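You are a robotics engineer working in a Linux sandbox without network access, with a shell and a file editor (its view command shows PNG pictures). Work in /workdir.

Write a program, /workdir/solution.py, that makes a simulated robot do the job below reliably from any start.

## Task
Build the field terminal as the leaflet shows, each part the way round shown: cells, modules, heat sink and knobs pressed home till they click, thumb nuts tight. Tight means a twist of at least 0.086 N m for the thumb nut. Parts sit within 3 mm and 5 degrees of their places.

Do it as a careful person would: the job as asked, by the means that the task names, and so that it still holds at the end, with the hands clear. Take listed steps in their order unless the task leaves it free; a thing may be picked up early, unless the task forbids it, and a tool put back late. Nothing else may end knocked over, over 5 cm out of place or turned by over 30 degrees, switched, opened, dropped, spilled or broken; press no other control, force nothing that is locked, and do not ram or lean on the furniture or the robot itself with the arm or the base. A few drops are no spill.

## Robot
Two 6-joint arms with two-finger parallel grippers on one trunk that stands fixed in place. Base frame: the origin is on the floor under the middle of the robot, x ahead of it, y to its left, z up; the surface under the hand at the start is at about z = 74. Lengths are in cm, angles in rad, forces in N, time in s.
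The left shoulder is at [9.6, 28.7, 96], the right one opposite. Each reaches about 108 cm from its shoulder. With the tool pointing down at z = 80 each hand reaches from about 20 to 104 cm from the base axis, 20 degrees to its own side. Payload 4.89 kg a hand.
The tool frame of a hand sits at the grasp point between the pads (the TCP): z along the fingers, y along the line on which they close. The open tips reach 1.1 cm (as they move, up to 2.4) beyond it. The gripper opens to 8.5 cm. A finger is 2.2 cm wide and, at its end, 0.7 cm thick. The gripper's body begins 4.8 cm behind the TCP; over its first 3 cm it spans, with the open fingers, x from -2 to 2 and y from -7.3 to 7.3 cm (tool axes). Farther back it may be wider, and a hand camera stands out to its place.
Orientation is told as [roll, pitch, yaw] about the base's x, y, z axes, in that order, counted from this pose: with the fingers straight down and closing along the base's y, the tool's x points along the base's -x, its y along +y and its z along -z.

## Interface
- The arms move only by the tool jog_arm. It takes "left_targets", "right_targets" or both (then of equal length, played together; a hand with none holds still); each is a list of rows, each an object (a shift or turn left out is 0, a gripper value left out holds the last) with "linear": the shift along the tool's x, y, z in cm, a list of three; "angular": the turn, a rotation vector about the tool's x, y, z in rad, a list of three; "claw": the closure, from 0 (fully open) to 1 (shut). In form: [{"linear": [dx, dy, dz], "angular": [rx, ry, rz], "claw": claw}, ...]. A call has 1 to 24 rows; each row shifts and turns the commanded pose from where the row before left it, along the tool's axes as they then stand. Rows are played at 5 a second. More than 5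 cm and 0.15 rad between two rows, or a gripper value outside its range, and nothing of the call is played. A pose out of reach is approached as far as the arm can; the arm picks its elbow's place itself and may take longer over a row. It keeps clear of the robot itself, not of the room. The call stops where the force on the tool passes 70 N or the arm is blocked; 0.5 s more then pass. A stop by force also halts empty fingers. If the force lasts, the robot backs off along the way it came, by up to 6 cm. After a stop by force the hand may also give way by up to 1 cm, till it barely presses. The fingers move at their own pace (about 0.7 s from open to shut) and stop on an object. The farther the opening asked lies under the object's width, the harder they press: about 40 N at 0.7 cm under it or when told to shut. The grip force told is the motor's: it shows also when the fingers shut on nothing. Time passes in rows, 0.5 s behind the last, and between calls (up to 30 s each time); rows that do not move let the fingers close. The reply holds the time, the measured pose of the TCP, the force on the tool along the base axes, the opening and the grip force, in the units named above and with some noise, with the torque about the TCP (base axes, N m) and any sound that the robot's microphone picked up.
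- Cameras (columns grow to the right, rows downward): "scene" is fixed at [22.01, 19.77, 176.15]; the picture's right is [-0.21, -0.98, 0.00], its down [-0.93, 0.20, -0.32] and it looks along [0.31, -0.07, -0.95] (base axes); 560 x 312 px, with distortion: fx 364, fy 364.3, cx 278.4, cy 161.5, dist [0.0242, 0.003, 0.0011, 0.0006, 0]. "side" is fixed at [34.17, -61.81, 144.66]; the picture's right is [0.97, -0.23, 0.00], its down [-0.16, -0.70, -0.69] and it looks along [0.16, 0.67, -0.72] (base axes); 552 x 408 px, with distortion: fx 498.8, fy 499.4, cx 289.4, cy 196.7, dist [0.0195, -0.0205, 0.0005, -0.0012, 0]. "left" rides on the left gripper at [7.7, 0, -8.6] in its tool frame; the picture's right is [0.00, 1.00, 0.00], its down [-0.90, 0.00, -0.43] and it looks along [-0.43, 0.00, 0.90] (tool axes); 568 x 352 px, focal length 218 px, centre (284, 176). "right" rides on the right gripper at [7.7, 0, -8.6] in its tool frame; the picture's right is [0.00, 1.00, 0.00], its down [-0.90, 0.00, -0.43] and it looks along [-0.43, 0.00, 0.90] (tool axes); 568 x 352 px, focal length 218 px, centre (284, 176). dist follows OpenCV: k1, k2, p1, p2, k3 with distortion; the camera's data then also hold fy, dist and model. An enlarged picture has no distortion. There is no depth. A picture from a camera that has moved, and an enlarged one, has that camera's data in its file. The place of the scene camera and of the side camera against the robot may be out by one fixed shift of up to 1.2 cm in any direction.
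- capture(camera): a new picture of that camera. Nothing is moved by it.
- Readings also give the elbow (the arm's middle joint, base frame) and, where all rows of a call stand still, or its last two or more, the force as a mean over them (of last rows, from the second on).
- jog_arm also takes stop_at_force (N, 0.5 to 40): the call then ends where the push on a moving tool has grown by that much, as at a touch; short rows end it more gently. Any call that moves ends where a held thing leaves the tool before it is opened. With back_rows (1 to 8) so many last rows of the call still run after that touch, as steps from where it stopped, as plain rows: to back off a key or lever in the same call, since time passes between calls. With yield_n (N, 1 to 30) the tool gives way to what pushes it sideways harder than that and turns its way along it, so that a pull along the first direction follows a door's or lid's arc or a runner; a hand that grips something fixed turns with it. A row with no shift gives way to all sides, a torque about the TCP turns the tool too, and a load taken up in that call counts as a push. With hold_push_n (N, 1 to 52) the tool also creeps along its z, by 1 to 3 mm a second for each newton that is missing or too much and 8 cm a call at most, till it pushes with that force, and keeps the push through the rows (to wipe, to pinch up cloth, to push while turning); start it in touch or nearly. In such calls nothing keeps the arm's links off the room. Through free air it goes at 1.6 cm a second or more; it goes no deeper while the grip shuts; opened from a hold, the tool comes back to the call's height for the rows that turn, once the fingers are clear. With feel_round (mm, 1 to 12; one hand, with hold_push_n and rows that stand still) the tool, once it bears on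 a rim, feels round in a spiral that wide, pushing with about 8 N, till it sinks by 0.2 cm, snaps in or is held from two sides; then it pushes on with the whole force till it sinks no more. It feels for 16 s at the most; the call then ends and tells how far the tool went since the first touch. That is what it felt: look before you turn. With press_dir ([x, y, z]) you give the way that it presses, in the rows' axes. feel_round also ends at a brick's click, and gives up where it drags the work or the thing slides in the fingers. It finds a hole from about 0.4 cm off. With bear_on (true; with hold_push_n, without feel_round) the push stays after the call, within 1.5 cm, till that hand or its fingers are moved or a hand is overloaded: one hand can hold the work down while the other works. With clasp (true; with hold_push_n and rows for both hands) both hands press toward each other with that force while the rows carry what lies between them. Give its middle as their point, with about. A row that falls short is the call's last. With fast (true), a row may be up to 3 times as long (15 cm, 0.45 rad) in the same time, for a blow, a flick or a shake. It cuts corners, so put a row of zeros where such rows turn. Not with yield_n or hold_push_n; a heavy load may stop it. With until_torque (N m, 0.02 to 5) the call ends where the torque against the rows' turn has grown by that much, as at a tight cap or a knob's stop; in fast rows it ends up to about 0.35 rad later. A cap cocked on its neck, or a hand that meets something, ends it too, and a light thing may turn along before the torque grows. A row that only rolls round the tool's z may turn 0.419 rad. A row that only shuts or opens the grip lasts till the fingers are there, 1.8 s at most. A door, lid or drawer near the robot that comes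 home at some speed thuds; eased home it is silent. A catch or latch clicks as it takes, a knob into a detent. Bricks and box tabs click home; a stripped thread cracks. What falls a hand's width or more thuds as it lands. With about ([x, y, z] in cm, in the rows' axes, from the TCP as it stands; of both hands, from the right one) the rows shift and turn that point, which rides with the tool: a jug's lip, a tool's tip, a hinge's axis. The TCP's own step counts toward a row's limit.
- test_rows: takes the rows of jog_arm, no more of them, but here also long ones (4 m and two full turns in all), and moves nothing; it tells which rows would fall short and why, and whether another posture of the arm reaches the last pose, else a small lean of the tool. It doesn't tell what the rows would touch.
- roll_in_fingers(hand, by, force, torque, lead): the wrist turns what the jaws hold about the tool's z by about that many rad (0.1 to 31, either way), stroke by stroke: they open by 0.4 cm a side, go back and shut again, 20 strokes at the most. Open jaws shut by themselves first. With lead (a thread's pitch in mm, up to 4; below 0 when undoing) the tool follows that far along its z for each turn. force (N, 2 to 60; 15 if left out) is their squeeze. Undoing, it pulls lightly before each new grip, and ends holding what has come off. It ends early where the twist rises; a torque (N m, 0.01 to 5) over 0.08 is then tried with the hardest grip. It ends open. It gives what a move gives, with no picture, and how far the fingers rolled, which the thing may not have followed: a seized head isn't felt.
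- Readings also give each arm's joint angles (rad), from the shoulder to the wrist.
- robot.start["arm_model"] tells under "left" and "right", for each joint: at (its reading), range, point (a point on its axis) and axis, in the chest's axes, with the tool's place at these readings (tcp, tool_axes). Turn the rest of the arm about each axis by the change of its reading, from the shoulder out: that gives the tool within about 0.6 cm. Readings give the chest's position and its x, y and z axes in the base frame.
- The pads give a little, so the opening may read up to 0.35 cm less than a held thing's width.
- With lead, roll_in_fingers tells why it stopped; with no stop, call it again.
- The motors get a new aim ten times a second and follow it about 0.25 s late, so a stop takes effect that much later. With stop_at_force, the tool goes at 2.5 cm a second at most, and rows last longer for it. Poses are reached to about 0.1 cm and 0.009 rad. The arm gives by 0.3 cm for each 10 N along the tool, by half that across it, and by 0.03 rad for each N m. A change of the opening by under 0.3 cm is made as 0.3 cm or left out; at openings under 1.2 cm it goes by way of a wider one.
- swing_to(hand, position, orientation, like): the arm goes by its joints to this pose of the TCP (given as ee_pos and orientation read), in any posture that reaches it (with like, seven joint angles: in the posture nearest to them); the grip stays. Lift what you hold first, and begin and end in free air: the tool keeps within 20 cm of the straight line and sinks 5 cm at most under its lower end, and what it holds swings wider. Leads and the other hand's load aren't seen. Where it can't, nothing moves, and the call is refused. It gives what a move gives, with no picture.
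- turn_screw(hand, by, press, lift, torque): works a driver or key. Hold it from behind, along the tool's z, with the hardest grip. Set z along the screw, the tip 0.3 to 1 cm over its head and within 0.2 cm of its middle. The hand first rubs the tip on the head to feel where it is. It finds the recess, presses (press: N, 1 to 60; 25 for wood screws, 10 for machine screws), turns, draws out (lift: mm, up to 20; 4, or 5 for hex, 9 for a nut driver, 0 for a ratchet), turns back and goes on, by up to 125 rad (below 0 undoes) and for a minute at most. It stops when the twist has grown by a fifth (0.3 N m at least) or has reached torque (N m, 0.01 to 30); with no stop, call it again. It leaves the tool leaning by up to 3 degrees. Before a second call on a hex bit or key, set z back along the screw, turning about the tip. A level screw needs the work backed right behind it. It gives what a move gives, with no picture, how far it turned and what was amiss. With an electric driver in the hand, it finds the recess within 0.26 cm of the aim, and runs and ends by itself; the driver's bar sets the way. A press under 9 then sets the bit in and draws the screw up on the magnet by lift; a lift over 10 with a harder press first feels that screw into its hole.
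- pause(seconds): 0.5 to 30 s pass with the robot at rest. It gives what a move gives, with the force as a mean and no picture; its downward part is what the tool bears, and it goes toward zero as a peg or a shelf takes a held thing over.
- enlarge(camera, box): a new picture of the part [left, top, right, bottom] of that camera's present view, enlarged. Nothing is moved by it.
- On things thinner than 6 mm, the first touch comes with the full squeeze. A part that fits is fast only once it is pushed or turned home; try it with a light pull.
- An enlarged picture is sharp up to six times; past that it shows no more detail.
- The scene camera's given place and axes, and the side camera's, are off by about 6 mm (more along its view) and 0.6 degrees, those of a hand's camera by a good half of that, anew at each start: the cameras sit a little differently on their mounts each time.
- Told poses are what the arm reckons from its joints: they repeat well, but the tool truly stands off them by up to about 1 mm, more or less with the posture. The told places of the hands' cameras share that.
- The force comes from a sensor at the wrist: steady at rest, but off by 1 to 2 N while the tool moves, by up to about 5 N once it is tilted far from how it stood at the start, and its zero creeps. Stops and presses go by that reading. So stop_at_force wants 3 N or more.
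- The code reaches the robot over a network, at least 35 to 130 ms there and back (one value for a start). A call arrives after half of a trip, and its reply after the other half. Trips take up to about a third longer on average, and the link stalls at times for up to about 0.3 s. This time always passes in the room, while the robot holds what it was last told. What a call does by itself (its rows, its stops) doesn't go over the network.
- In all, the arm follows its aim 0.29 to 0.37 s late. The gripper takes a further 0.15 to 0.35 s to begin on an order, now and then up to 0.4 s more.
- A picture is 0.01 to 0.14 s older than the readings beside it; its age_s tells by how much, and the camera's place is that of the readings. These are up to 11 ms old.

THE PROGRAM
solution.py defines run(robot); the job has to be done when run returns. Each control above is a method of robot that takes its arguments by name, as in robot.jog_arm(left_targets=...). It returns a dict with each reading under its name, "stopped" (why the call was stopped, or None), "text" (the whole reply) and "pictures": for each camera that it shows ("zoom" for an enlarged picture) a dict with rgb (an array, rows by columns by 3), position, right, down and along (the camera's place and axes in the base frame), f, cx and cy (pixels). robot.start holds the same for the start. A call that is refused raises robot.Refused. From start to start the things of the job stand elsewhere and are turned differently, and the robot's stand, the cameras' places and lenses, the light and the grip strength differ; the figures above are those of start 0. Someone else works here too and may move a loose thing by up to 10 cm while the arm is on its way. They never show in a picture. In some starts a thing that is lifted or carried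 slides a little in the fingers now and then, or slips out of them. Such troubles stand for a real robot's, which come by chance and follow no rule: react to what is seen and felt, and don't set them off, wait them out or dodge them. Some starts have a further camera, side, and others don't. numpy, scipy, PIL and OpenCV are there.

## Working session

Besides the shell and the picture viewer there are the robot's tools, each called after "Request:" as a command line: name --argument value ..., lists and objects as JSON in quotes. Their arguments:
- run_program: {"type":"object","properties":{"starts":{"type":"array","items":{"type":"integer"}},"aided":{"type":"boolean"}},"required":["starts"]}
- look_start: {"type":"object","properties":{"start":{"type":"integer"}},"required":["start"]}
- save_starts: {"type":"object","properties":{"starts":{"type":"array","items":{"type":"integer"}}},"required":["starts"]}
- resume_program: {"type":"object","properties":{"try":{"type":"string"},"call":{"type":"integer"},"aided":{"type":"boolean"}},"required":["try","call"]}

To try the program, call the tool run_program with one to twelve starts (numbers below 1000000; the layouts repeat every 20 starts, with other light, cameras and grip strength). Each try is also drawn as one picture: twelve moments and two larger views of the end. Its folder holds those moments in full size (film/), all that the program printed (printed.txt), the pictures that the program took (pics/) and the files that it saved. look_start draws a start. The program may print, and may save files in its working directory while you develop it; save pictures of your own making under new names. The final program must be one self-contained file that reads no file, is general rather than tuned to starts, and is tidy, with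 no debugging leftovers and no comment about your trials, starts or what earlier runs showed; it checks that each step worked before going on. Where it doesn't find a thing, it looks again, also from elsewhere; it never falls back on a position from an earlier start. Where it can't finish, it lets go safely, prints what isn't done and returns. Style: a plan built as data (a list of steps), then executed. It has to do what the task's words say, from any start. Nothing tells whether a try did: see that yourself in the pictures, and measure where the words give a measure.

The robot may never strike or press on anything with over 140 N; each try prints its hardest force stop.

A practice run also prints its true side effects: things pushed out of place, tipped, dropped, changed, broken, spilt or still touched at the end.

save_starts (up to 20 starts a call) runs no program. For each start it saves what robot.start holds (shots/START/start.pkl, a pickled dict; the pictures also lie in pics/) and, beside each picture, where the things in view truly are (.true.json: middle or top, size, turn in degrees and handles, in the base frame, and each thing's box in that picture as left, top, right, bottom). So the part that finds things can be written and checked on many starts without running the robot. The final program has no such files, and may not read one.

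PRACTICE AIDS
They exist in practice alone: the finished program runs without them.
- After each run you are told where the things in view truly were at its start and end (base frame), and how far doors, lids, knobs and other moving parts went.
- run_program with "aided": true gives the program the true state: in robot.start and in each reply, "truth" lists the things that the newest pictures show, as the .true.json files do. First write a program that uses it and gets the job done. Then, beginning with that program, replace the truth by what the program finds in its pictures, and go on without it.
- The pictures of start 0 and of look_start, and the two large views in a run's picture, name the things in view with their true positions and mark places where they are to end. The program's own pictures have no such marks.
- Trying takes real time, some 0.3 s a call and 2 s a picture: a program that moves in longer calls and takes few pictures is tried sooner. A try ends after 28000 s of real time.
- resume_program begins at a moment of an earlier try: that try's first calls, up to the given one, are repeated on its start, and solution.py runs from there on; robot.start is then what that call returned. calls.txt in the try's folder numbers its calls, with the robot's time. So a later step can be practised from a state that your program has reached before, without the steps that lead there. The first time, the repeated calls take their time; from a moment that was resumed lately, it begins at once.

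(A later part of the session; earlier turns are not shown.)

Request:
run_program --starts '[55,63,60,62,64,65,66,67,69,70]' --aided true

```text
start 55: the program ran to its end; ended at 1636 s after 606 calls; force stops 0; side effects: none; picture: runs/020_start55/film.png
truly, at the start (base frame, cm): terminal case middle [69.5, -3.1, 76.6], turned -97.0 degrees; round speaker middle [86.2, -29.7, 74.6], turned -39.0 degrees; keyboard unit middle [52.4, -2.4, 74.5], turned -67.0 degrees; display unit middle [78.4, -19.2, 74.4], turned 92.0 degrees; face plate middle [66.2, 15.1, 75.5], turned -91.0 degrees; battery cell middle [64.8, -19.8, 74.9], turned -48.0 degrees; battery cell middle [82.7, 0.6, 74.9], turned -104.0 degrees; processor module middle [79.0, -30.8, 74.5], turned 164.0 degrees; heat sink middle [88.9, -35.0, 74.6], turned 120.0 degrees; radio module middle [73.1, -39.5, 74.5], turned 146.0 degrees; thumb nut middle [53.7, 14.4, 74.5], turned -40.0 degrees; thumb nut middle [66.2, 28.3, 74.5], turned -170.0 degrees; thumb nut middle [89.5, 19.1, 74.5], turned 127.0 degrees; thumb nut middle [79.6, 11.5, 74.5], turned 15.0 degrees; encoder knob middle [82.5, 26.6, 74.7], turned -34.0 degrees; encoder knob middle [76.1, 26.3, 74.7], turned 41.0 degrees
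truly, at the end (base frame, cm): terminal case middle [69.4, -3.0, 76.6], turned -98.0 degrees; round speaker middle [69.8, -3.0, 75.2], turned -62.0 degrees; keyboard unit middle [65.4, -2.4, 77.2], turned -98.0 degrees; display unit middle [73.5, -3.6, 77.1], turned 82.0 degrees; face plate middle [69.5, -3.1, 77.9], turned -98.0 degrees; battery cell middle [63.3, -2.2, 75.6], turned -98.0 degrees; battery cell middle [66.4, -2.6, 75.6], turned -98.0 degrees; processor module middle [74.5, -1.4, 75.1], turned -98.0 degrees; heat sink middle [74.5, -1.7, 76.0], turned -98.0 degrees; radio module middle [73.8, -6.5, 75.1], turned -99.0 degrees; thumb nut middle [77.9, 1.3, 78.8], turned -62.0 degrees; thumb nut middle [76.3, -9.5, 78.8], turned 155.0 degrees; thumb nut middle [61.0, -7.3, 78.8], turned 132.0 degrees; thumb nut middle [62.5, 3.5, 78.8], turned 6.0 degrees; encoder knob middle [70.0, 1.0, 79.0], turned -67.0 degrees; encoder knob middle [68.9, -7.1, 79.0], turned 2.0 degrees
The terminal is built.

start 63: the program ran to its end; ended at 1990 s after 817 calls; force stops 0; side effects: none; picture: runs/020_start63/film.png
truly, at the start (base frame, cm): terminal case middle [59.1, 5.5, 76.6], turned -86.0 degrees; round speaker middle [87.2, -21.9, 74.6], turned -148.0 degrees; keyboard unit middle [57.3, -9.8, 74.5], turned -94.0 degrees; display unit middle [39.8, -8.3, 74.4], turned 67.0 degrees; face plate middle [61.2, 27.8, 75.5], turned -80.0 degrees; battery cell middle [69.1, -17.3, 74.9], turned 67.0 degrees; battery cell middle [39.5, 14.2, 74.9], turned 56.0 degrees; processor module middle [30.9, -9.0, 74.5], turned 86.0 degrees; heat sink middle [62.7, -25.5, 74.6], turned 109.0 degrees; radio module middle [42.8, -23.2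, 74.5], turned 165.0 degrees; thumb nut middle [62.1, 47.0, 74.5], turned -155.0 degrees; thumb nut middle [48.5, 37.8, 74.5], turned 44.0 degrees; thumb nut middle [39.6, 28.9, 74.5], turned -20.0 degrees; thumb nut middle [73.8, 28.3, 74.5], turned 133.0 degrees; encoder knob middle [44.0, 24.3, 74.7], turned -148.0 degrees; encoder knob middle [73.5, 4.2, 74.7], turned 109.0 degrees
truly, at the end (base frame, cm): terminal case middle [59.2, 5.7, 76.6], turned -87.0 degrees; keyboard unit middle [55.2, 5.5, 77.2], turned -87.0 degrees; display unit middle [63.3, 5.9, 77.1], turned 93.0 degrees; face plate middle [59.2, 5.7, 77.9], turned -86.0 degrees; battery cell middle [56.1, 5.5, 75.6], turned -87.0 degrees; battery cell middle [53.1, 5.3, 75.6], turned -87.0 degrees; processor module middle [63.9, 8.2, 75.1], turned -87.0 degrees; heat sink middle [63.9, 7.9, 76.0], turned -177.0 degrees; radio module middle [64.2, 3.2, 75.1], turned -86.0 degrees; thumb nut middle [66.7, 11.6, 78.8], turned 150.0 degrees; thumb nut middle [51.8, -0.2, 78.8], turned 9.0 degrees; thumb nut middle [51.2, 10.7, 78.8], turned -66.0 degrees; thumb nut middle [67.3, 0.7, 78.8], turned 108.0 degrees; encoder knob middle [59.5, 1.6, 79.0], turned -130.0 degrees; encoder knob middle [59.0, 9.8, 79.0], turned 88.0 degrees; dust brush middle [55.2, 55.5, 77.6], turned -90.0 degrees
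The terminal is built.

start 60: the program ran to its end; ended at 1691 s after 631 calls; force stops 0; side effects: none; picture: runs/020_start60/film.png
truly, at the start (base frame, cm): terminal case middle [58.5, 5.5, 76.6], turned -90.0 degrees; round speaker middle [46.9, -14.9, 74.6], turned -105.0 degrees; keyboard unit middle [61.6, -11.0, 74.5], turned -99.0 degrees; display unit middle [40.6, -5.3, 74.4], turned -166.0 degrees; face plate middle [60.7, 26.3, 75.5], turned -87.0 degrees; battery cell middle [52.9, -8.3, 74.9], turned -75.0 degrees; battery cell middle [41.6, 15.0, 74.9], turned 43.0 degrees; processor module middle [74.0, -7.8, 74.5], turned -110.0 degrees; heat sink middle [70.8, -25.4, 74.6], turned 144.0 degrees; radio module middle [74.1, -19.2, 74.5], turned -80.0 degrees; thumb nut middle [82.3, 31.1, 74.5], turned 59.0 degrees; thumb nut middle [43.7, 25.8, 74.5], turned -79.0 degrees; thumb nut middle [65.2, 43.3, 74.5], turned -82.0 degrees; thumb nut middle [71.3, 2.2, 74.5], turned -48.0 degrees; encoder knob middle [71.8, -1.9, 74.7], turned 62.0 degrees; encoder knob middle [72.5, 12.8, 74.7], turned -3.0 degrees
truly, at the end (base frame, cm): terminal case middle [58.4, 5.4, 76.6], turned -90.0 degrees; round speaker middle [58.6, 5.5, 75.2], turned -120.0 degrees; keyboard unit middle [54.3, 5.4, 77.2], turned -90.0 degrees; display unit middle [62.5, 5.5, 77.1], turned -90.0 degrees; face plate middle [58.4, 5.5, 77.9], turned -90.0 degrees; battery cell middle [52.2, 5.4, 75.6], turned -89.0 degrees; battery cell middle [55.3, 5.4, 75.6], turned -90.0 degrees; processor module middle [63.1, 7.8, 75.1], turned -90.0 degrees; heat sink middle [63.1, 7.5, 76.0], turned -180.0 degrees; radio module middle [63.2,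 2.7, 75.1], turned -90.0 degrees; thumb nut middle [50.6, -0.1, 78.8], turned 33.0 degrees; thumb nut middle [50.6, 10.8, 78.8], turned -130.0 degrees; thumb nut middle [66.1, 11.0, 78.8], turned -158.0 degrees; thumb nut middle [66.1, 0.1, 78.8], turned -113.0 degrees; encoder knob middle [58.4, 1.3, 79.0], turned 87.0 degrees; encoder knob middle [58.3, 9.5, 79.0], turned -33.0 degrees
The terminal is built.

start 62: the program ran to its end; ended at 1748 s after 621 calls; force stops 0; side effects: none; picture: runs/020_start62/film.png
truly, at the start (base frame, cm): terminal case middle [65.4, 7.8, 76.6], turned -91.0 degrees; round speaker middle [78.4, 1.3, 74.6], turned 39.0 degrees; keyboard unit middle [57.0, -6.9, 74.5], turned -89.0 degrees; display unit middle [66.8, -8.0, 74.4], turned -66.0 degrees; face plate middle [67.0, 23.9, 75.5], turned -83.0 degrees; battery cell middle [77.5, -15.1, 74.9], turned 87.0 degrees; battery cell middle [41.8, -23.2, 74.9], turned -4.0 degrees; processor module middle [44.3, -3.7, 74.5], turned -77.0 degrees; heat sink middle [78.2, -7.0, 74.6], turned 127.0 degrees; radio module middle [75.3, -22.3, 74.5], turned 4.0 degrees; thumb nut middle [51.9, 25.0, 74.5], turned -37.0 degrees; thumb nut middle [50.3, 20.0, 74.5], turned 53.0 degrees; thumb nut middle [73.6, 34.2, 74.5], turned 93.0 degrees; thumb nut middle [78.1, 34.1, 74.5], turned -123.0 degrees; encoder knob middle [77.8, 8.9, 74.7], turned -12.0 degrees; encoder knob middle [44.1, 10.8, 74.7], turned -140.0 degrees
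truly, at the end (base frame, cm): terminal case middle [65.3, 7.9, 76.6], turned -91.0 degrees; round speaker middle [65.7, 7.9, 75.2], turned 37.0 degrees; keyboard unit middle [61.2, 8.0, 77.2], turned -92.0 degrees; display unit middle [69.4, 7.8, 77.1], turned 88.0 degrees; face plate middle [65.4, 7.9, 77.9], turned -91.0 degrees; battery cell middle [59.1, 8.0, 75.6], turned -92.0 degrees; battery cell middle [62.2, 8.0, 75.6], turned -91.0 degrees; processor module middle [70.2, 10.1, 75.1], turned -91.0 degrees; heat sink middle [70.2, 9.8, 76.0], turned 89.0 degrees; radio module middle [70.1, 5.0, 75.1], turned -91.0 degrees; thumb nut middle [72.9, 2.3, 78.8], turned -167.0 degrees; thumb nut middle [73.2, 13.2, 78.8], turned 40.0 degrees; thumb nut middle [57.7, 13.5, 78.8], turned 70.0 degrees; thumb nut middle [57.4, 2.6, 78.8], turned 179.0 degrees; encoder knob middle [65.2, 3.8, 79.0], turned -44.0 degrees; encoder knob middle [65.4, 12.0, 79.0], turned -112.0 degrees
The terminal is built.

start 64: the program ran to its end; ended at 1651 s after 592 calls; force stops 0; side effects: none; picture: runs/020_start64/film.png
truly, at the start (base frame, cm): terminal case middle [65.4, -8.3, 76.6], turned 88.0 degrees; round speaker middle [87.5, -34.7, 74.6], turned -90.0 degrees; keyboard unit middle [36.7, -13.8, 74.5], turned 23.0 degrees; display unit middle [57.9, -19.7, 74.4], turned 0.0 degrees; face plate middle [60.8, 11.9, 75.5], turned -90.0 degrees; battery cell middle [52.0, -45.4, 74.9], turned -81.0 degrees; battery cell middle [69.8, -21.6, 74.9], turned 43.0 degrees; processor module middle [39.2, -35.4, 74.5], turned -104.0 degrees; heat sink middle [57.4, -44.8, 74.6], turned 102.0 degrees; radio module middle [39.0, -22.9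, 74.5], turned -175.0 degrees; thumb nut middle [48.5, 15.3, 74.5], turned -69.0 degrees; thumb nut middle [49.6, -3.0, 74.5], turned 52.0 degrees; thumb nut middle [57.6, 26.2, 74.5], turned -1.0 degrees; thumb nut middle [78.7, 27.6, 74.5], turned 56.0 degrees; encoder knob middle [42.9, 13.5, 74.7], turned -104.0 degrees; encoder knob middle [73.2, 23.4, 74.7], turned 166.0 degrees
truly, at the end (base frame, cm): terminal case middle [65.2, -8.3, 76.6], turned 88.0 degrees; round speaker middle [64.9, -8.2, 75.2], turned -92.0 degrees; keyboard unit middle [69.3, -8.4, 77.2], turned 88.0 degrees; display unit middle [61.1, -8.1, 77.1], turned 88.0 degrees; face plate middle [65.1, -8.3, 77.9], turned 88.0 degrees; battery cell middle [68.3, -8.4, 75.6], turned 88.0 degrees; battery cell middle [71.4, -8.5, 75.6], turned 88.0 degrees; processor module middle [60.3, -10.4, 75.1], turned 88.0 degrees; heat sink middle [60.4, -10.1, 76.0], turned 88.0 degrees; radio module middle [60.5, -5.3, 75.1], turned 88.0 degrees; thumb nut middle [73.1, -3.1, 78.8], turned -120.0 degrees; thumb nut middle [72.8, -13.9, 78.8], turned 10.0 degrees; thumb nut middle [57.3, -13.5, 78.8], turned -156.0 degrees; thumb nut middle [57.6, -2.6, 78.8], turned -79.0 degrees; encoder knob middle [65.1, -12.3, 79.0], turned -147.0 degrees; encoder knob middle [65.3, -4.2, 79.0], turned 149.0 degrees
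The terminal is built.

start 65: the program ran to its end; ended at 1609 s after 573 calls; force stops 0; side effects: none; picture: runs/020_start65/film.png
truly, at the start (base frame, cm): terminal case middle [64.8, 1.3, 76.6], turned -92.0 degrees; round speaker middle [68.6, -10.6, 74.6], turned 153.0 degrees; keyboard unit middle [45.0, -1.6, 74.5], turned -46.0 degrees; display unit middle [83.0, -27.3, 74.4], turned 172.0 degrees; face plate middle [62.3, 20.2, 75.5], turned -82.0 degrees; battery cell middle [67.8, -18.8, 74.9], turned -136.0 degrees; battery cell middle [48.8, -18.1, 74.9], turned 167.0 degrees; processor module middle [62.1, -33.7, 74.5], turned 14.0 degrees; heat sink middle [77.5, 14.0, 74.6], turned 20.0 degrees; radio module middle [75.1, -13.7, 74.5], turned -29.0 degrees; thumb nut middle [76.5, 21.3, 74.5], turned 133.0 degrees; thumb nut middle [73.6, 31.8, 74.5], turned -128.0 degrees; thumb nut middle [65.9, 38.7, 74.5], turned -1.0 degrees; thumb nut middle [82.5, 29.2, 74.5], turned -90.0 degrees; encoder knob middle [47.1, 8.0, 74.7], turned 100.0 degrees; encoder knob middle [41.5, 8.5, 74.7], turned -34.0 degrees
truly, at the end (base frame, cm): terminal case middle [64.7, 1.5, 76.6], turned -91.0 degrees; round speaker middle [65.0, 1.5, 75.2], turned 62.0 degrees; keyboard unit middle [60.6, 1.6, 77.2], turned -91.0 degrees; display unit middle [68.8, 1.4, 77.1], turned -91.0 degrees; face plate middle [64.8, 1.5, 77.9], turned -91.0 degrees; battery cell middle [58.5, 1.6, 75.6], turned -91.0 degrees; processor module middle [69.5, 3.7, 75.1], turned -91.0 degrees; heat sink middle [69.5, 3.4, 76.0], turned -1.0 degrees; radio module middle [69.5, -1.4, 75.1], turned -91.0 degrees; thumb nut middle [72.4, -4.1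, 78.8], turned 93.0 degrees; thumb nut middle [72.5, 6.8, 78.8], turned 172.0 degrees; thumb nut middle [56.9, -3.9, 78.8], turned -53.0 degrees; thumb nut middle [57.0, 7.0, 78.8], turned -124.0 degrees; encoder knob middle [64.6, -2.6, 79.0], turned 69.0 degrees; encoder knob middle [64.8, 5.6, 79.0], turned -38.0 degrees; yellow plug middle [53.8, -50.0, 74.6], turned 90.0 degrees
The terminal is built.

start 66: the program ran to its end; ended at 1577 s after 580 calls; force stops 0; side effects: none; picture: runs/020_start66/film.png
truly, at the start (base frame, cm): terminal case middle [56.5, 1.7, 76.6], turned -84.0 degrees; round speaker middle [47.0, -36.2, 74.6], turned -1.0 degrees; keyboard unit middle [35.5, -14.0, 74.5], turned 81.0 degrees; display unit middle [58.3, -15.5, 74.4], turned 26.0 degrees; face plate middle [62.4, 18.7, 75.5], turned -100.0 degrees; battery cell middle [73.0, -5.5, 74.9], turned 179.0 degrees; battery cell middle [48.8, -17.0, 74.9], turned -100.0 degrees; processor module middle [65.8, -24.8, 74.5], turned 16.0 degrees; heat sink middle [70.7, -10.8, 74.6], turned -35.0 degrees; radio module middle [69.3, -19.2, 74.5], turned 102.0 degrees; thumb nut middle [78.0, 30.6, 74.5], turned 107.0 degrees; thumb nut middle [75.0, 6.9, 74.5], turned -170.0 degrees; thumb nut middle [55.6, 34.1, 74.5], turned -59.0 degrees; thumb nut middle [76.3, 0.5, 74.5], turned -171.0 degrees; encoder knob middle [49.0, 14.1, 74.7], turned 24.0 degrees; encoder knob middle [42.1, 26.9, 74.7], turned -127.0 degrees
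truly, at the end (base frame, cm): terminal case middle [56.4, 1.5, 76.6], turned -84.0 degrees; round speaker middle [56.7, 1.6, 75.2], turned 20.0 degrees; keyboard unit middle [52.3, 1.1, 77.2], turned -84.0 degrees; display unit middle [60.5, 2.0, 77.1], turned 96.0 degrees; face plate middle [56.4, 1.5, 77.9], turned -83.0 degrees; battery cell middle [53.3, 1.2, 75.6], turned -84.0 degrees; battery cell middle [50.2, 0.9, 75.6], turned -84.0 degrees; processor module middle [60.9, 4.4, 75.1], turned -84.0 degrees; heat sink middle [60.9, 4.1, 76.0], turned -84.0 degrees; radio module middle [61.5, -0.7, 75.1], turned -84.0 degrees; thumb nut middle [64.7, -3.0, 78.8], turned 86.0 degrees; thumb nut middle [48.1, 6.1, 78.8], turned 143.0 degrees; thumb nut middle [49.3, -4.7, 78.8], turned -166.0 degrees; thumb nut middle [63.5, 7.8, 78.8], turned 134.0 degrees; encoder knob middle [56.8, -2.5, 79.0], turned 79.0 degrees; encoder knob middle [55.9, 5.6, 79.0], turned -144.0 degrees
The terminal is built.

start 67: the program ran to its end; ended at 1624 s after 606 calls; force stops 0; side effects: none; picture: runs/020_start67/film.png
truly, at the start (base frame, cm): terminal case middle [61.8, 7.6, 76.6], turned -88.0 degrees; round speaker middle [37.6, -20.8, 74.6], turned 147.0 degrees; keyboard unit middle [46.0, 1.0, 74.5], turned 74.0 degrees; display unit middle [70.7, -12.8, 74.4], turned -95.0 degrees; face plate middle [63.8, 23.0, 75.5], turned -88.0 degrees; battery cell middle [56.5, -16.0, 74.9], turned -25.0 degrees; battery cell middle [45.0, -13.7, 74.9], turned -150.0 degrees; processor module middle [84.9, -22.3, 74.5], turned 52.0 degrees; heat sink middle [69.9, -23.6, 74.6], turned -45.0 degrees; radio module middle [62.8, -6.5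, 74.5], turned -157.0 degrees; thumb nut middle [57.4, 32.7, 74.5], turned 57.0 degrees; thumb nut middle [88.9, 31.0, 74.5], turned -175.0 degrees; thumb nut middle [74.4, -2.9, 74.5], turned -79.0 degrees; thumb nut middle [51.0, 26.9, 74.5], turned -37.0 degrees; encoder knob middle [76.4, 19.0, 74.7], turned -131.0 degrees; encoder knob middle [42.7, 16.1, 74.7], turned -13.0 degrees
truly, at the end (base frame, cm): terminal case middle [61.6, 7.7, 76.6], turned -87.0 degrees; keyboard unit middle [57.5, 7.5, 77.2], turned -87.0 degrees; display unit middle [65.7, 7.9, 77.1], turned -87.0 degrees; face plate middle [61.6, 7.7, 77.9], turned -87.0 degrees; battery cell middle [55.4, 7.4, 75.6], turned -87.0 degrees; processor module middle [66.2, 10.3, 75.1], turned -87.0 degrees; heat sink middle [66.3, 10.0, 76.0], turned 3.0 degrees; radio module middle [66.5, 5.2, 75.1], turned -87.0 degrees; thumb nut middle [69.0, 13.6, 78.8], turned 2.0 degrees; thumb nut middle [54.1, 1.9, 78.8], turned -177.0 degrees; thumb nut middle [69.6, 2.7, 78.8], turned -110.0 degrees; thumb nut middle [53.5, 12.8, 78.8], turned -81.0 degrees; encoder knob middle [61.8, 3.6, 79.0], turned -158.0 degrees; encoder knob middle [61.4, 11.8, 79.0], turned -25.0 degrees; yellow plug middle [53.8, -45.0, 74.6], turned 90.0 degrees; dust brush middle [60.2, 55.5, 77.6], turned -90.0 degrees
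The terminal is built.

start 69: the program ran to its end; ended at 1639 s after 622 calls; force stops 0; side effects: none; picture: runs/020_start69/film.png
truly, at the start (base frame, cm): terminal case middle [64.1, 5.6, 76.6], turned -90.0 degrees; round speaker middle [78.2, 1.4, 74.6], turned -66.0 degrees; keyboard unit middle [46.1, 6.3, 74.5], turned 47.0 degrees; display unit middle [72.2, -10.9, 74.4], turned 80.0 degrees; face plate middle [62.2, 20.8, 75.5], turned -88.0 degrees; battery cell middle [61.9, -9.2, 74.9], turned -122.0 degrees; battery cell middle [35.7, -8.0, 74.9], turned 58.0 degrees; processor module middle [76.3, -20.9, 74.5], turned 150.0 degrees; heat sink middle [86.4, -24.4, 74.6], turned -26.0 degrees; radio module middle [66.7, -26.3, 74.5], turned 8.0 degrees; thumb nut middle [48.0, 32.2, 74.5], turned 40.0 degrees; thumb nut middle [61.8, 36.4, 74.5], turned -58.0 degrees; thumb nut middle [36.9, 22.7, 74.5], turned 119.0 degrees; thumb nut middle [68.8, 41.6, 74.5], turned -88.0 degrees; encoder knob middle [76.2, 14.2, 74.7], turned 35.0 degrees; encoder knob middle [78.5, -8.4, 74.7], turned 174.0 degrees
truly, at the end (base frame, cm): terminal case middle [64.0, 5.5, 76.6], turned -91.0 degrees; round speaker middle [64.3, 5.5, 75.2], turned -66.0 degrees; keyboard unit middle [59.9, 5.7, 77.2], turned -91.0 degrees; display unit middle [68.2, 5.5, 77.1], turned 89.0 degrees; face plate middle [64.1, 5.5, 77.9], turned -91.0 degrees; battery cell middle [60.9, 5.6, 75.6], turned -91.0 degrees; processor module middle [68.9, 7.7, 75.1], turned -91.0 degrees; heat sink middle [68.9, 7.4, 76.0], turned -1.0 degrees; radio module middle [68.8, 2.6, 75.1], turned -91.0 degrees; thumb nut middle [56.4, 11.2, 78.8],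 turned -16.0 degrees; thumb nut middle [71.9, 10.8, 78.8], turned -95.0 degrees; thumb nut middle [56.2, 0.3, 78.8], turned 75.0 degrees; thumb nut middle [71.6, -0.1, 78.8], turned 180.0 degrees; encoder knob middle [64.1, 9.6, 79.0], turned -25.0 degrees; encoder knob middle [63.9, 1.4, 79.0], turned -173.0 degrees; yellow plug middle [53.8, -45.0, 74.6], turned 90.0 degrees
The terminal is built.

start 70: the program ran to its end; ended at 1612 s after 584 calls; force stops 0; side effects: none; picture: runs/020_start70/film.png
truly, at the start (base frame, cm): terminal case middle [63.5, -4.5, 76.6], turned -90.0 degrees; round speaker middle [78.5, 7.8, 74.6], turned 71.0 degrees; keyboard unit middle [47.1, -18.3, 74.5], turned 147.0 degrees; display unit middle [62.6, -20.5, 74.4], turned -157.0 degrees; face plate middle [63.0, 13.5, 75.5], turned -69.0 degrees; battery cell middle [76.0, -32.7, 74.9], turned -58.0 degrees; battery cell middle [59.8, -39.5, 74.9], turned -156.0 degrees; processor module middle [43.8, -31.6, 74.5], turned -130.0 degrees; heat sink middle [75.2, -19.8, 74.6], turned -75.0 degrees; radio module middle [90.7, -32.1, 74.5], turned 158.0 degrees; thumb nut middle [49.8, 24.5, 74.5], turned -147.0 degrees; thumb nut middle [72.3, 29.8, 74.5], turned -36.0 degrees; thumb nut middle [41.9, 19.9, 74.5], turned 26.0 degrees; thumb nut middle [85.7, 24.6, 74.5], turned -153.0 degrees; encoder knob middle [44.4, 6.6, 74.7], turned 82.0 degrees; encoder knob middle [78.6, -10.3, 74.7], turned -94.0 degrees
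truly, at the end (base frame, cm): terminal case middle [63.5, -4.2, 76.6], turned -90.0 degrees; round speaker middle [63.8, -4.2, 75.2], turned 70.0 degrees; keyboard unit middle [59.4, -4.2, 77.2], turned -89.0 degrees; display unit middle [67.6, -4.2, 77.1], turned -90.0 degrees; face plate middle [63.5, -4.2, 77.9], turned -90.0 degrees; battery cell middle [57.3, -4.3, 75.6], turned -90.0 degrees; battery cell middle [60.4, -4.2, 75.6], turned -89.0 degrees; processor module middle [68.3, -1.9, 75.1], turned -90.0 degrees; heat sink middle [68.3, -2.2, 76.0], turned -90.0 degrees; radio module middle [68.3, -7.0, 75.1], turned -89.0 degrees; thumb nut middle [71.3, -9.6, 78.8], turned 155.0 degrees; thumb nut middle [55.7, 1.2, 78.8], turned -88.0 degrees; thumb nut middle [55.8, -9.7, 78.8], turned -20.0 degrees; thumb nut middle [71.2, 1.3, 78.8], turned 178.0 degrees; encoder knob middle [63.5, -8.3, 79.0], turned 82.0 degrees; encoder knob middle [63.4, -0.1, 79.0], turned -67.0 degrees
The terminal is built.
```

```bash
cd /workdir; cp -r dev /tmp/dev_020; for d in runs/020_*; do echo "${d:14}: $(awk '/=====/{p=$4 $5 $6} /TROUBLE/{printf "T(%s) ",p} /touched on/{printf "touch(%s) ",p} /located/{printf "L(%s %s) ",p,$4} /align/{n[p]++} /at grasp/&&$NF<.6{printf "gone(%s) ",p} END{for(k in n) if(n[k]>1) printf " %s:%s",k,n[k]}' $d/notes.txt)"; done | cut -c1-420
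```

```text
55:  knob1:2
60:  knob1:2 knob2:2
62: T(thumbnut3) L(thumbnut3 0.85) 
63: gone(frontcell) L(speaker 0.76) T(thumbnut4) L(thumbnut4 0.42) L(thumbnut4 0.86) L(thumbnut4 0.84) 
64: touch(keyboard) 
65: gone(backcell) 
66: gone(processormodule) 
67: gone(processormodule)  faceplate:2
69: T(backcell) L(backcell 0.77)  knob2:4
70: L(radiomodule 0.97)  thumbnut2:2
```

```bash
cd /workdir; ls; ls dev; wc -l dev/p*.py solution.py; ls runs 2>/dev/null | tail -5
```

```text
dev
pics
runs
shots
solution.py
start0
base.py
build.sh
final.py
lib.py
old_param_models.py
p0_head.py
p1_geom.py
p2_models.py
p3_see.py
p4_find.py
p4_room.py
p5_hand.py
p6_plan.py
p7_bench.py
p8_job.py
replay.py
sheet.py
slips.py
tri.py
x_collect.py
x_collect2.py
x_collect3.py
x_drop.py
x_flip.py
x_land.py
x_mech.py
x_rec.py
x_torque.py
     7 dev/p0_head.py
   208 dev/p1_geom.py
   123 dev/p2_models.py
   167 dev/p3_see.py
   269 dev/p4_find.py
    93 dev/p4_room.py
   149 dev/p5_hand.py
    90 dev/p6_plan.py
   138 dev/p7_bench.py
   696 dev/p8_job.py
  1985 solution.py
  3925 total
020_start65
020_start66
020_start67
020_start69
020_start70
```

```bash
cd /workdir; cat dev/p0_head.py dev/p5_hand.py dev/p6_plan.py dev/p7_bench.py
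```

```text
"""Builds the field terminal from the loose parts on the bench.

The hand cameras survey the bench and are calibrated on the case. PLAN then lists the parts in the leaflet's order.
Each is found by its colours, measured by fitting its shape to the edges in a close picture, gripped, measured again
in the fingers, lowered into its guides by feel, laid, clicked or screwed home, and checked by sight. A part that was
moved, has slid or has fallen is looked for and taken up anew.
"""
# ----------------------------------------------------------------------------
# The hands
# ----------------------------------------------------------------------------

CAMERA = np.array([7.7, 0.0, -8.6])
CAMERA_TILT = 0.445
FULL_OPEN = 8.5


class Trouble(Exception):
    """Something did not go as planned, and may be tried again."""


class Stuck(Exception):
    """The work can't go on."""


def tool_at(x, y, z, yaw=0.0, pitch=0.0):
    return shift(x, y, z) @ turn(z=yaw) @ turn(y=pitch) @ DOWN


def camera_at(x, y, z, yaw=0.0, pitch=0.0):
    return tool_at(x, y, z, yaw, pitch) @ shift(*-CAMERA)


class Hand:
    def __init__(self, robot, side, sounds):
        self.robot, self.side, self.sounds = robot, side, sounds
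        self.sign = 1 if side == 'left' else -1
        self.base = apply(shift(*robot.start['chest position']), robot.start['arm_model'][side]['point'][0])
        self.rest = tool_at(40, self.sign * 52, 106)
        self.mount = np.eye(4)
        self.load, self.bumped = None, False
        self.read(robot.start)
        self.aim = self.pose

    def call(self, control, **arguments):
        try:
            return getattr(self.robot, control)(**arguments)
        except self.robot.Refused as refusal:
            raise Trouble(f'{control} was refused: {refusal}') from refusal

    def read(self, reply):
        self.pose = shift(*reply[self.side + '_ee_pos'])
        self.pose[:3, :3] = Rotation.from_euler('xyz', reply[self.side + '_orientation']).as_matrix() @ DOWN[:3, :3]
        self.force = np.array(reply[self.side + '_ft_force'])
        self.opening = reply[self.side + '_grip_width']
        self.squeeze = reply[self.side + '_gripper_force']
        self.stopped = reply['stopped']
        if reply.get('heard'):
            self.sounds.append(str(reply['heard']))

    def wrist_middle(self, place):
        """The yaw at which the last joint stands in the middle of its range."""
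        out = (place - self.base)[:2]
        return np.arctan2(out[1], out[0]) + self.sign * np.arcsin(13.3 / max(np.linalg.norm(out), 14.0))

    def yaw_of(self, pose):
        middle = self.wrist_middle(pose[:3, 3])
        return middle + wrap(heading(pose @ DOWN) - middle)

    def wrist_spare(self, pose):
        return 3.05 - abs(self.yaw_of(pose) - self.wrist_middle(pose[:3, 3]))

    def reaches(self, pose):
        wrist = apply(pose, (0, 0, -24.2)) - self.base
        out = np.sqrt(max(wrist[0] ** 2 + wrist[1] ** 2 - 13.3 ** 2, 0))
        return out > 18 and np.hypot(out - 9.5, wrist[2]) < 81 and self.wrist_spare(pose) > 0

    def play(self, poses, opening=None, rest=1, **options):
        """Plays one row for each pose and then `rest` still ones. False if the call was stopped."""
        poses = list(poses) + [poses[-1] if len(poses) else self.aim] * rest
        for first in range(0, len(poses), 24):
            rows, path = [], [self.aim] + poses[first:first + 24]
            for before, after in zip(path, path[1:]):
                step = inv(before) @ after
                rows.append({'linear': step[:3, 3].round(5).tolist(), 'angular': rotvec(step).round(6).tolist()})
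            if opening is not None:
                rows[0]['claw'] = float(np.clip(1 - opening / FULL_OPEN, 0, 1))
            self.read(self.call('jog_arm', **{self.side + '_targets': rows}, **options))
            self.aim = path[-1]
            if self.stopped or 'hold_push_n' in options:
                self.settle(0.0)
            if self.stopped:
                return False
        return True

    def settle(self, slack=0.2):
        """Takes the measured pose for the commanded one where the two have come apart."""
        self.aim = self.aim.copy()
        if np.linalg.norm((self.aim - self.pose)[:3, 3]) > slack:
            self.aim[:3, 3] = self.pose[:3, 3]
        if np.linalg.norm(rotvec(self.aim @ inv(self.pose))) > 0.015:
            self.aim[:3, :3] = self.pose[:3, :3]

    def line(self, start, goal, stride=4.5):
        """Poses along a straight, eased move; the wrist turns the way that its range allows."""
        yaws = np.array([self.yaw_of(start), self.yaw_of(goal)])
        leans = np.array([rotvec(turn(z=-yaw) @ pose @ DOWN) for yaw, pose in zip(yaws, (start, goal))])
        swing = abs(yaws[1] - yaws[0]) + np.linalg.norm(leans[1] - leans[0])
        count = int(np.ceil(max(np.linalg.norm(goal[:3, 3] - start[:3, 3]) / stride, swing / 0.145, 1e-3)))
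        pace = np.r_[0.3, 0.7, np.ones(count - 1), 0.7, 0.3] if count > 2 else np.ones(count)
        return [shift(*(start[:3, 3] + s * (goal[:3, 3] - start[:3, 3]))) @ turn(z=yaws[0] + s * (yaws[1] - yaws[0]))
                @ turn(*(leans[0] + s * (leans[1] - leans[0]))) @ DOWN for s in np.cumsum(pace) / pace.sum()]

    def move(self, *goals, opening=None, stride=4.5, rest=2, **options):
        poses, start = [], self.aim
        for goal in goals:
            poses += self.line(start, goal, stride)
            start = goal
        if not self.play(poses, opening, rest, **options):
            self.bumped = self.bumped or 'left the tool' not in self.stopped
            raise Trouble(f'the {self.side} arm was stopped: {self.stopped}')
        if rest >= 2:
            self.settle()

    def feel(self, goal, force=8, stride=0.5, rest=0):
        """Moves gently towards the goal. False if something was touched on the way."""
        return self.play(self.line(self.aim, goal, stride), rest=rest, stop_at_force=force)

    def fingers(self, opening):
        self.play([], opening, rest=4)

    def holding(self):
        return self.load is not None and self.squeeze > 8 and -0.45 < self.opening - self.load.grip.width < 0.18

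    def part(self):
        """Where the held part is."""
        return self.pose @ self.load.pose

    def clutter(self):
        return [(gripper_shape(self.opening), self.pose)]

    def look(self, points=None, margin=12):
        """A picture of this hand's camera, enlarged to show these points."""
        if points is None:
            return View(self.call('capture', camera=self.side)['pictures'][self.side], self.mount, self.clutter())
        lens = self.pose @ shift(*CAMERA) @ turn(y=-CAMERA_TILT) @ turn(z=np.pi / 2) @ self.mount
        local = apply(inv(lens), points)
        pixels = (284, 176) + 218.2 * local[:, :2] / np.maximum(local[:, 2:], 1.0)
        return self.look_at_box(*(pixels.min(0) - margin), *(pixels.max(0) + margin))

    def look_at_box(self, left, top, right, bottom):
        width = np.clip(max(right - left, (bottom - top) * 568 / 352), 95, 568)
        size = np.array([width, width * 352 / 568])
        corner = np.clip(np.array([left + right, top + bottom]) / 2 - size / 2, 0, (568, 352) - size)
        area = [int(round(v)) for v in (*corner, *(corner + size))]
        picture = self.call('enlarge', camera=self.side, box=area)['pictures']['zoom']
        return View(picture, self.mount, self.clutter())
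# ----------------------------------------------------------------------------
# The plan
# ----------------------------------------------------------------------------

@dataclass(frozen=True)
class Grip:
    """A way to hold a part: the tool's turn about the part's z, the part's width between the pads, the height of
    the fingertips over what it rests on, the tool's lean about the closing line and its shift across that line.
    With a grip that `fits`, the part can be put into the case; the others only serve to move it."""
    kind: Kind
    turn: float
    width: float
    tip: float
    fits: bool = True
    offset: float = 0.0
    tumble: int = 0
    lean: float = 0.0
    less: float = 0.0
    aside: float = 0.0

    def ground(self):
        return shift(y=self.offset) @ self.kind.ground(self.tumble, self.turn)

    def pose(self, above=0.0):
        """The tool in the part's frame."""
        corner = shift(x=self.aside - 0.7 * np.sign(self.lean), z=above + self.tip + 1.1 * abs(np.sin(self.lean)))
        return self.ground() @ corner @ turn(y=self.lean) @ shift(z=tip_reach(self.width)) @ DOWN

    def resembles(self, other):
        return abs(wrap(self.turn - other.turn)) < 0.4 and (self.tumble, self.lean) == (other.tumble, other.lean)

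    def variants(self, spot):
        """This grip for a part that lies so, maybe tipped over: with the tool leaning, less deep, or off the middle."""
        shifts = [0.0] if spot.sure else np.array([0, -1, 1]) * np.clip(0.4 * self.kind.look.radius, 0.6, 1.2)
        for tumble in (0, -1, 1, 2) if self.kind.tumbles else (0,):
            if tilt(spot.pose @ replace(self, tumble=tumble).ground()) < 0.97:
                leans = (0, -0.25, 0.25, -0.5, 0.5) + ((-0.85, 0.85) if tumble else ())
                for lean, less, aside in product(leans, (0, 0.3), shifts):
                    yield replace(self, tumble=tumble, lean=lean, less=less, aside=aside,
                                  tip=less + (0.2 if tumble else self.tip),
                                  fits=self.fits and not (tumble or lean or aside))


def grips(kind, first, count, *more, **named):
    return [Grip(kind, first + k * TURN / count, *more, **named) for k in range(count)]


GRIPS = [*grips(RADIO, TURN / 4, 2, 2.4, 0.17), *grips(RADIO, 0, 2, 3.2, 0.17, fits=False),
         *grips(PROCESSOR, 0, 2, 3.2, 0.17), *grips(PROCESSOR, TURN / 4, 2, 4.2, 0.17, fits=False),
         *grips(CELL, 0, 2, 1.82, 0.38), *grips(CELL, TURN / 4, 2, 6.5, 0.4, fits=False),
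         *grips(SPEAKER, 0, 24, 2.6, 0.66),
         *grips(SINK, 0, 4, 2.6, 0.4),
         *grips(DISPLAY, 0, 2, 5.4, 0.2),
         *grips(KEYBOARD, 0, 2, 5.4, 0.2),
         *grips(PLATE, 0, 2, 3.7, -0.1, offset=0.085),
         *grips(KNOB, 0, 24, 1.8, 0.3),
         *grips(NUT, 0, 24, 1.57, 0.33)]


@dataclass(frozen=True)
class Step:
    """One part to fit. Its underside ends at `seat` in the case's frame, and meets its guides `entry` above
    that; `inside` above the seat it is surely in them. It is then laid down, clicked home or screwed tight.
    Where the fingertips would meet the parts below, it is let go at `hang` above the seat."""
    name: str
    kind: Kind
    seat: tuple
    entry: float
    inside: float
    finish: str
    turns: tuple = (0.0,)
    roll: float = 0.0
    pin: float = 0.0
    hang: float = 0.0


ANY_TURN = tuple(np.arange(12) * TURN / 12)
PLAN = [Step('radio module', RADIO, (2.8, 4.8, FLOOR), 0.37, 0.3, 'click'),
        Step('processor module', PROCESSOR, (-2.3, 4.8, FLOOR), 0.37, 0.3, 'click'),
        Step('front cell', CELL, (0, -6.2, 0.66), 1.27, 0.85, 'click', roll=-0.3),
        Step('back cell', CELL, (0, -3.1, 0.66), 1.27, 0.85, 'click', roll=-0.2),
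        Step('speaker', SPEAKER, (0, 0.3, FLOOR), 0.5, 0.25, 'lay', (TURN / 4, -TURN / 4)),
        Step('heat sink', SINK, (-2.0, 4.8, FLOOR + 0.72), 0.3, 0.27, 'click', tuple(np.arange(4) * TURN / 4)),
        Step('display', DISPLAY, (0, 4.1, 2.65), 0.5, 0.22, 'lay', (0, TURN / 2)),
        Step('keyboard', KEYBOARD, (0, -4.1, 2.65), 0.5, 0.22, 'lay'),
        Step('face plate', PLATE, (0, 0, RIM + 0.05), 1.6, 0.7, 'lay', hang=0.4)]
PLAN += [Step(f'knob {n}', KNOB, (x, y, 4.25), SHAFT_TOP - 4.25, 0.45, 'click', ANY_TURN, pin=0.6)
         for n, (x, y) in enumerate(SHAFTS, 1)]
PLAN += [Step(f'thumb nut {n}', NUT, (x, y, 4.2), STUD_TOP - 4.2, 0.6, 'screw', ANY_TURN, pin=0.5)
         for n, (x, y) in enumerate(STUDS, 1)]
# ----------------------------------------------------------------------------
# What is known of the bench, and free ways across it
# ----------------------------------------------------------------------------

CONFIRMED, URGENT = 2.0, 3.0


@dataclass(eq=False)
class Load:
    """A part between the fingers, its pose in the tool frame, and how often it may yet be tried in this grip."""
    kind: Kind
    grip: Grip
    pose: np.ndarray
    tries: int


@dataclass(eq=False)
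class Record:
    """A view to compare later ones with, and where the hand was for it. One of the case has that one's pose."""
    hand: Hand
    tool: np.ndarray
    view: View
    case: np.ndarray = None

    def remoteness(self, point):
        middle = self.view.at_height([self.view.size / 2], TABLE)[0]
        return np.linalg.norm((point - middle)[:2]) - (8 if self.case is not None else 0)


class Bench:
    def __init__(self):
        self.case, self.built, self.done = None, list(CASE.solids), []
        self.spots, self.vacated, self.records = [], [], []
        self.skyline = Skyline(np.zeros((0, 3)))

    def wanted(self):
        return Counter(step.kind for step in PLAN if step not in self.done)

    def add(self, step):
        self.done.append(step)
        self.built += [solid.moved(shift(*step.seat)) for solid in step.kind.solids]

    def scene(self):
        return [(self.built, self.case)]

    def candidates(self, kind):
        return sorted((spot for spot in self.spots if spot.kind is kind), key=lambda spot: -spot.score)

    def loose(self):
        """The spots that most likely hold the parts still to be fitted."""
        return [spot for kind, count in self.wanted().items() for spot in self.candidates(kind)[:count]]

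    def enter(self, spot):
        self.spots = [s for s in self.spots if s.kind is not spot.kind or distance(s.pose, spot.pose) > 1.4] + [spot]
        return spot

    def known(self, spot):
        """Whether this is a part that is fitted already, or another one that lies where it always did."""
        poses = [self.case @ shift(*step.seat) for step in self.done if step.kind is spot.kind]
        poses += [other.pose for other in self.loose() if other.sure and other.kind is spot.kind]
        return any(np.linalg.norm(apply(pose, spot.kind.middle) - spot.middle) < 1.2 for pose in poses)

    def lose(self, kind, pose):
        """Notes that a part has to be looked for, round this pose."""
        self.enter(Spot(kind, pose, URGENT, astray=True))

    def take_away(self, spot):
        self.spots.remove(spot)
        if spot.sure:
            self.vacated.append(spot)

    def hidden(self, view, point):
        """Whether the case or something tall stands between the camera and this point."""
        ray = point + np.arange(0, 26, 0.4)[:, None] * unit(view.pose[:3, 3] - point)
        return self.skyline.gap(ray).min() < 0.2 or box_gap(ray, self.case, CASE.look.bounds * (1, 1, 0.7)).min() == 0

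    def take_stock(self, stations):
        """Finds the tall things and the loose parts in the views of a survey."""
        tall = np.vstack([tall_points(views) for views in stations])
        tall = tall[(box_gap(tall, self.case, CASE.look.bounds) > 2) & (tall[:, 2] > TABLE + 3.2)]
        self.skyline = Skyline(np.vstack([tall, leaflet_points(tall)]))
        seen = [spot for kind in self.wanted() for spot in kind.sightings(stations, self.hidden) if spot.score > 0.45]
        for spot in seen:
            rivals = [other.score for other in seen if other.kind is not spot.kind
                      and box_gap(spot.pose[:3, 3], other.pose, other.kind.look.bounds) < 0.3 + other.kind.lift]
            score = spot.score - 2 * (max([spot.score] + rivals) - spot.score)
            if score > 0.45:
                self.spots.append(replace(spot, score=score, sure=score > 0.78))

    def clearance(self, poses, opening, load=None, ignore=None, case=None):
        """The least gap between the hand, at these poses, and the things on the bench.
        The case counts as a closed box unless its solids are given."""
        balls = hand_balls(opening)
        if load:
            balls = np.vstack([balls, np.c_[load.kind.corners(load.pose), np.zeros(8)]])
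        points = np.array([apply(pose, balls[:, :3]) for pose in poses])
        gaps = [self.skyline.gap(points)]
        gaps += [box_gap(points, s.pose, s.kind.look.bounds) + 0.2 for s in self.loose() if s.sure and s is not ignore]
        if case:
            gaps.append(case.gap(apply(inv(self.case), points)))
        elif self.case is not None:
            gaps.append(box_gap(points, self.case, CASE.look.bounds * (1, 1, 1.1)) + 0.2)
        return float((np.min(gaps, axis=0) - balls[:, 3]).min())

    def route(self, hand, goal):
        """The least gap on the way to the goal, and waypoints as low and as direct as the things in between allow."""
        start, routes = hand.aim, []
        ends = min(self.clearance([pose], hand.opening, hand.load) for pose in (start, goal))
        for rise, out, back in sorted(product((0, 4, 9, 15, 22), (0, 6, 13), (0, 6, 13)), key=sum):
            height = min(start[2, 3], goal[2, 3]) + rise
            first, last = (raised(pose, max(height - pose[2, 3], 0)) for pose in (start, goal))
            points = [first, shift(x=-out) @ first, shift(x=-back) @ last, last, goal]
            points = [b for a, b in zip([start] + points, points) if not np.allclose(a, b)] or [goal]
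            poses = [pose for a, b in zip([start] + points, points) for pose in hand.line(a, b, 2.0)]
            if all(hand.reaches(pose) for pose in points[:-1]):
                routes.append((self.clearance(poses, hand.opening, hand.load), points))
                if routes[-1][0] > min(2.0, ends - 0.1):
                    break
        return max(routes, key=lambda route: route[0], default=(0, [goal]))

    def free(self, points):
        """Whether the survey showed nothing but the bench at these points."""
        votes = np.zeros(len(points))
        for view in (record.view for record in self.records):
            pixels = view.project(points)
            votes += view.shown(pixels) * np.where(bare(lookup(balanced(view), pixels)), 1, -1)
        return votes > 0

    def open_place(self, kind, hand):
        """A point of the bench, close to the hand, with room for this part and the fingers."""
        x, y = np.meshgrid(np.arange(36, 76, 1.5), hand.sign * np.arange(-10, 41, 1.5))
        points = np.c_[x.ravel(), y.ravel(), np.full(x.size, TABLE)]
        things = [(self.case, CASE)] + [(spot.pose, spot.kind) for spot in self.loose()]
        room = np.min([box_gap(points, pose, other.look.bounds) for pose, other in things], axis=0) - kind.look.radius
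        room = np.minimum(room, self.skyline.gap(points) - 7)
        around = spread_places((0, 0), kind.look.radius + 1.5, 0.7, [0])[:, :3]
        order = np.argsort(np.linalg.norm(points[:, :2] - hand.pose[:2, 3], axis=1) - 15 * np.minimum(room, 4))
        return next((points[i] for i in order if self.free(points[i] + around).all()), points[order[0]])
```

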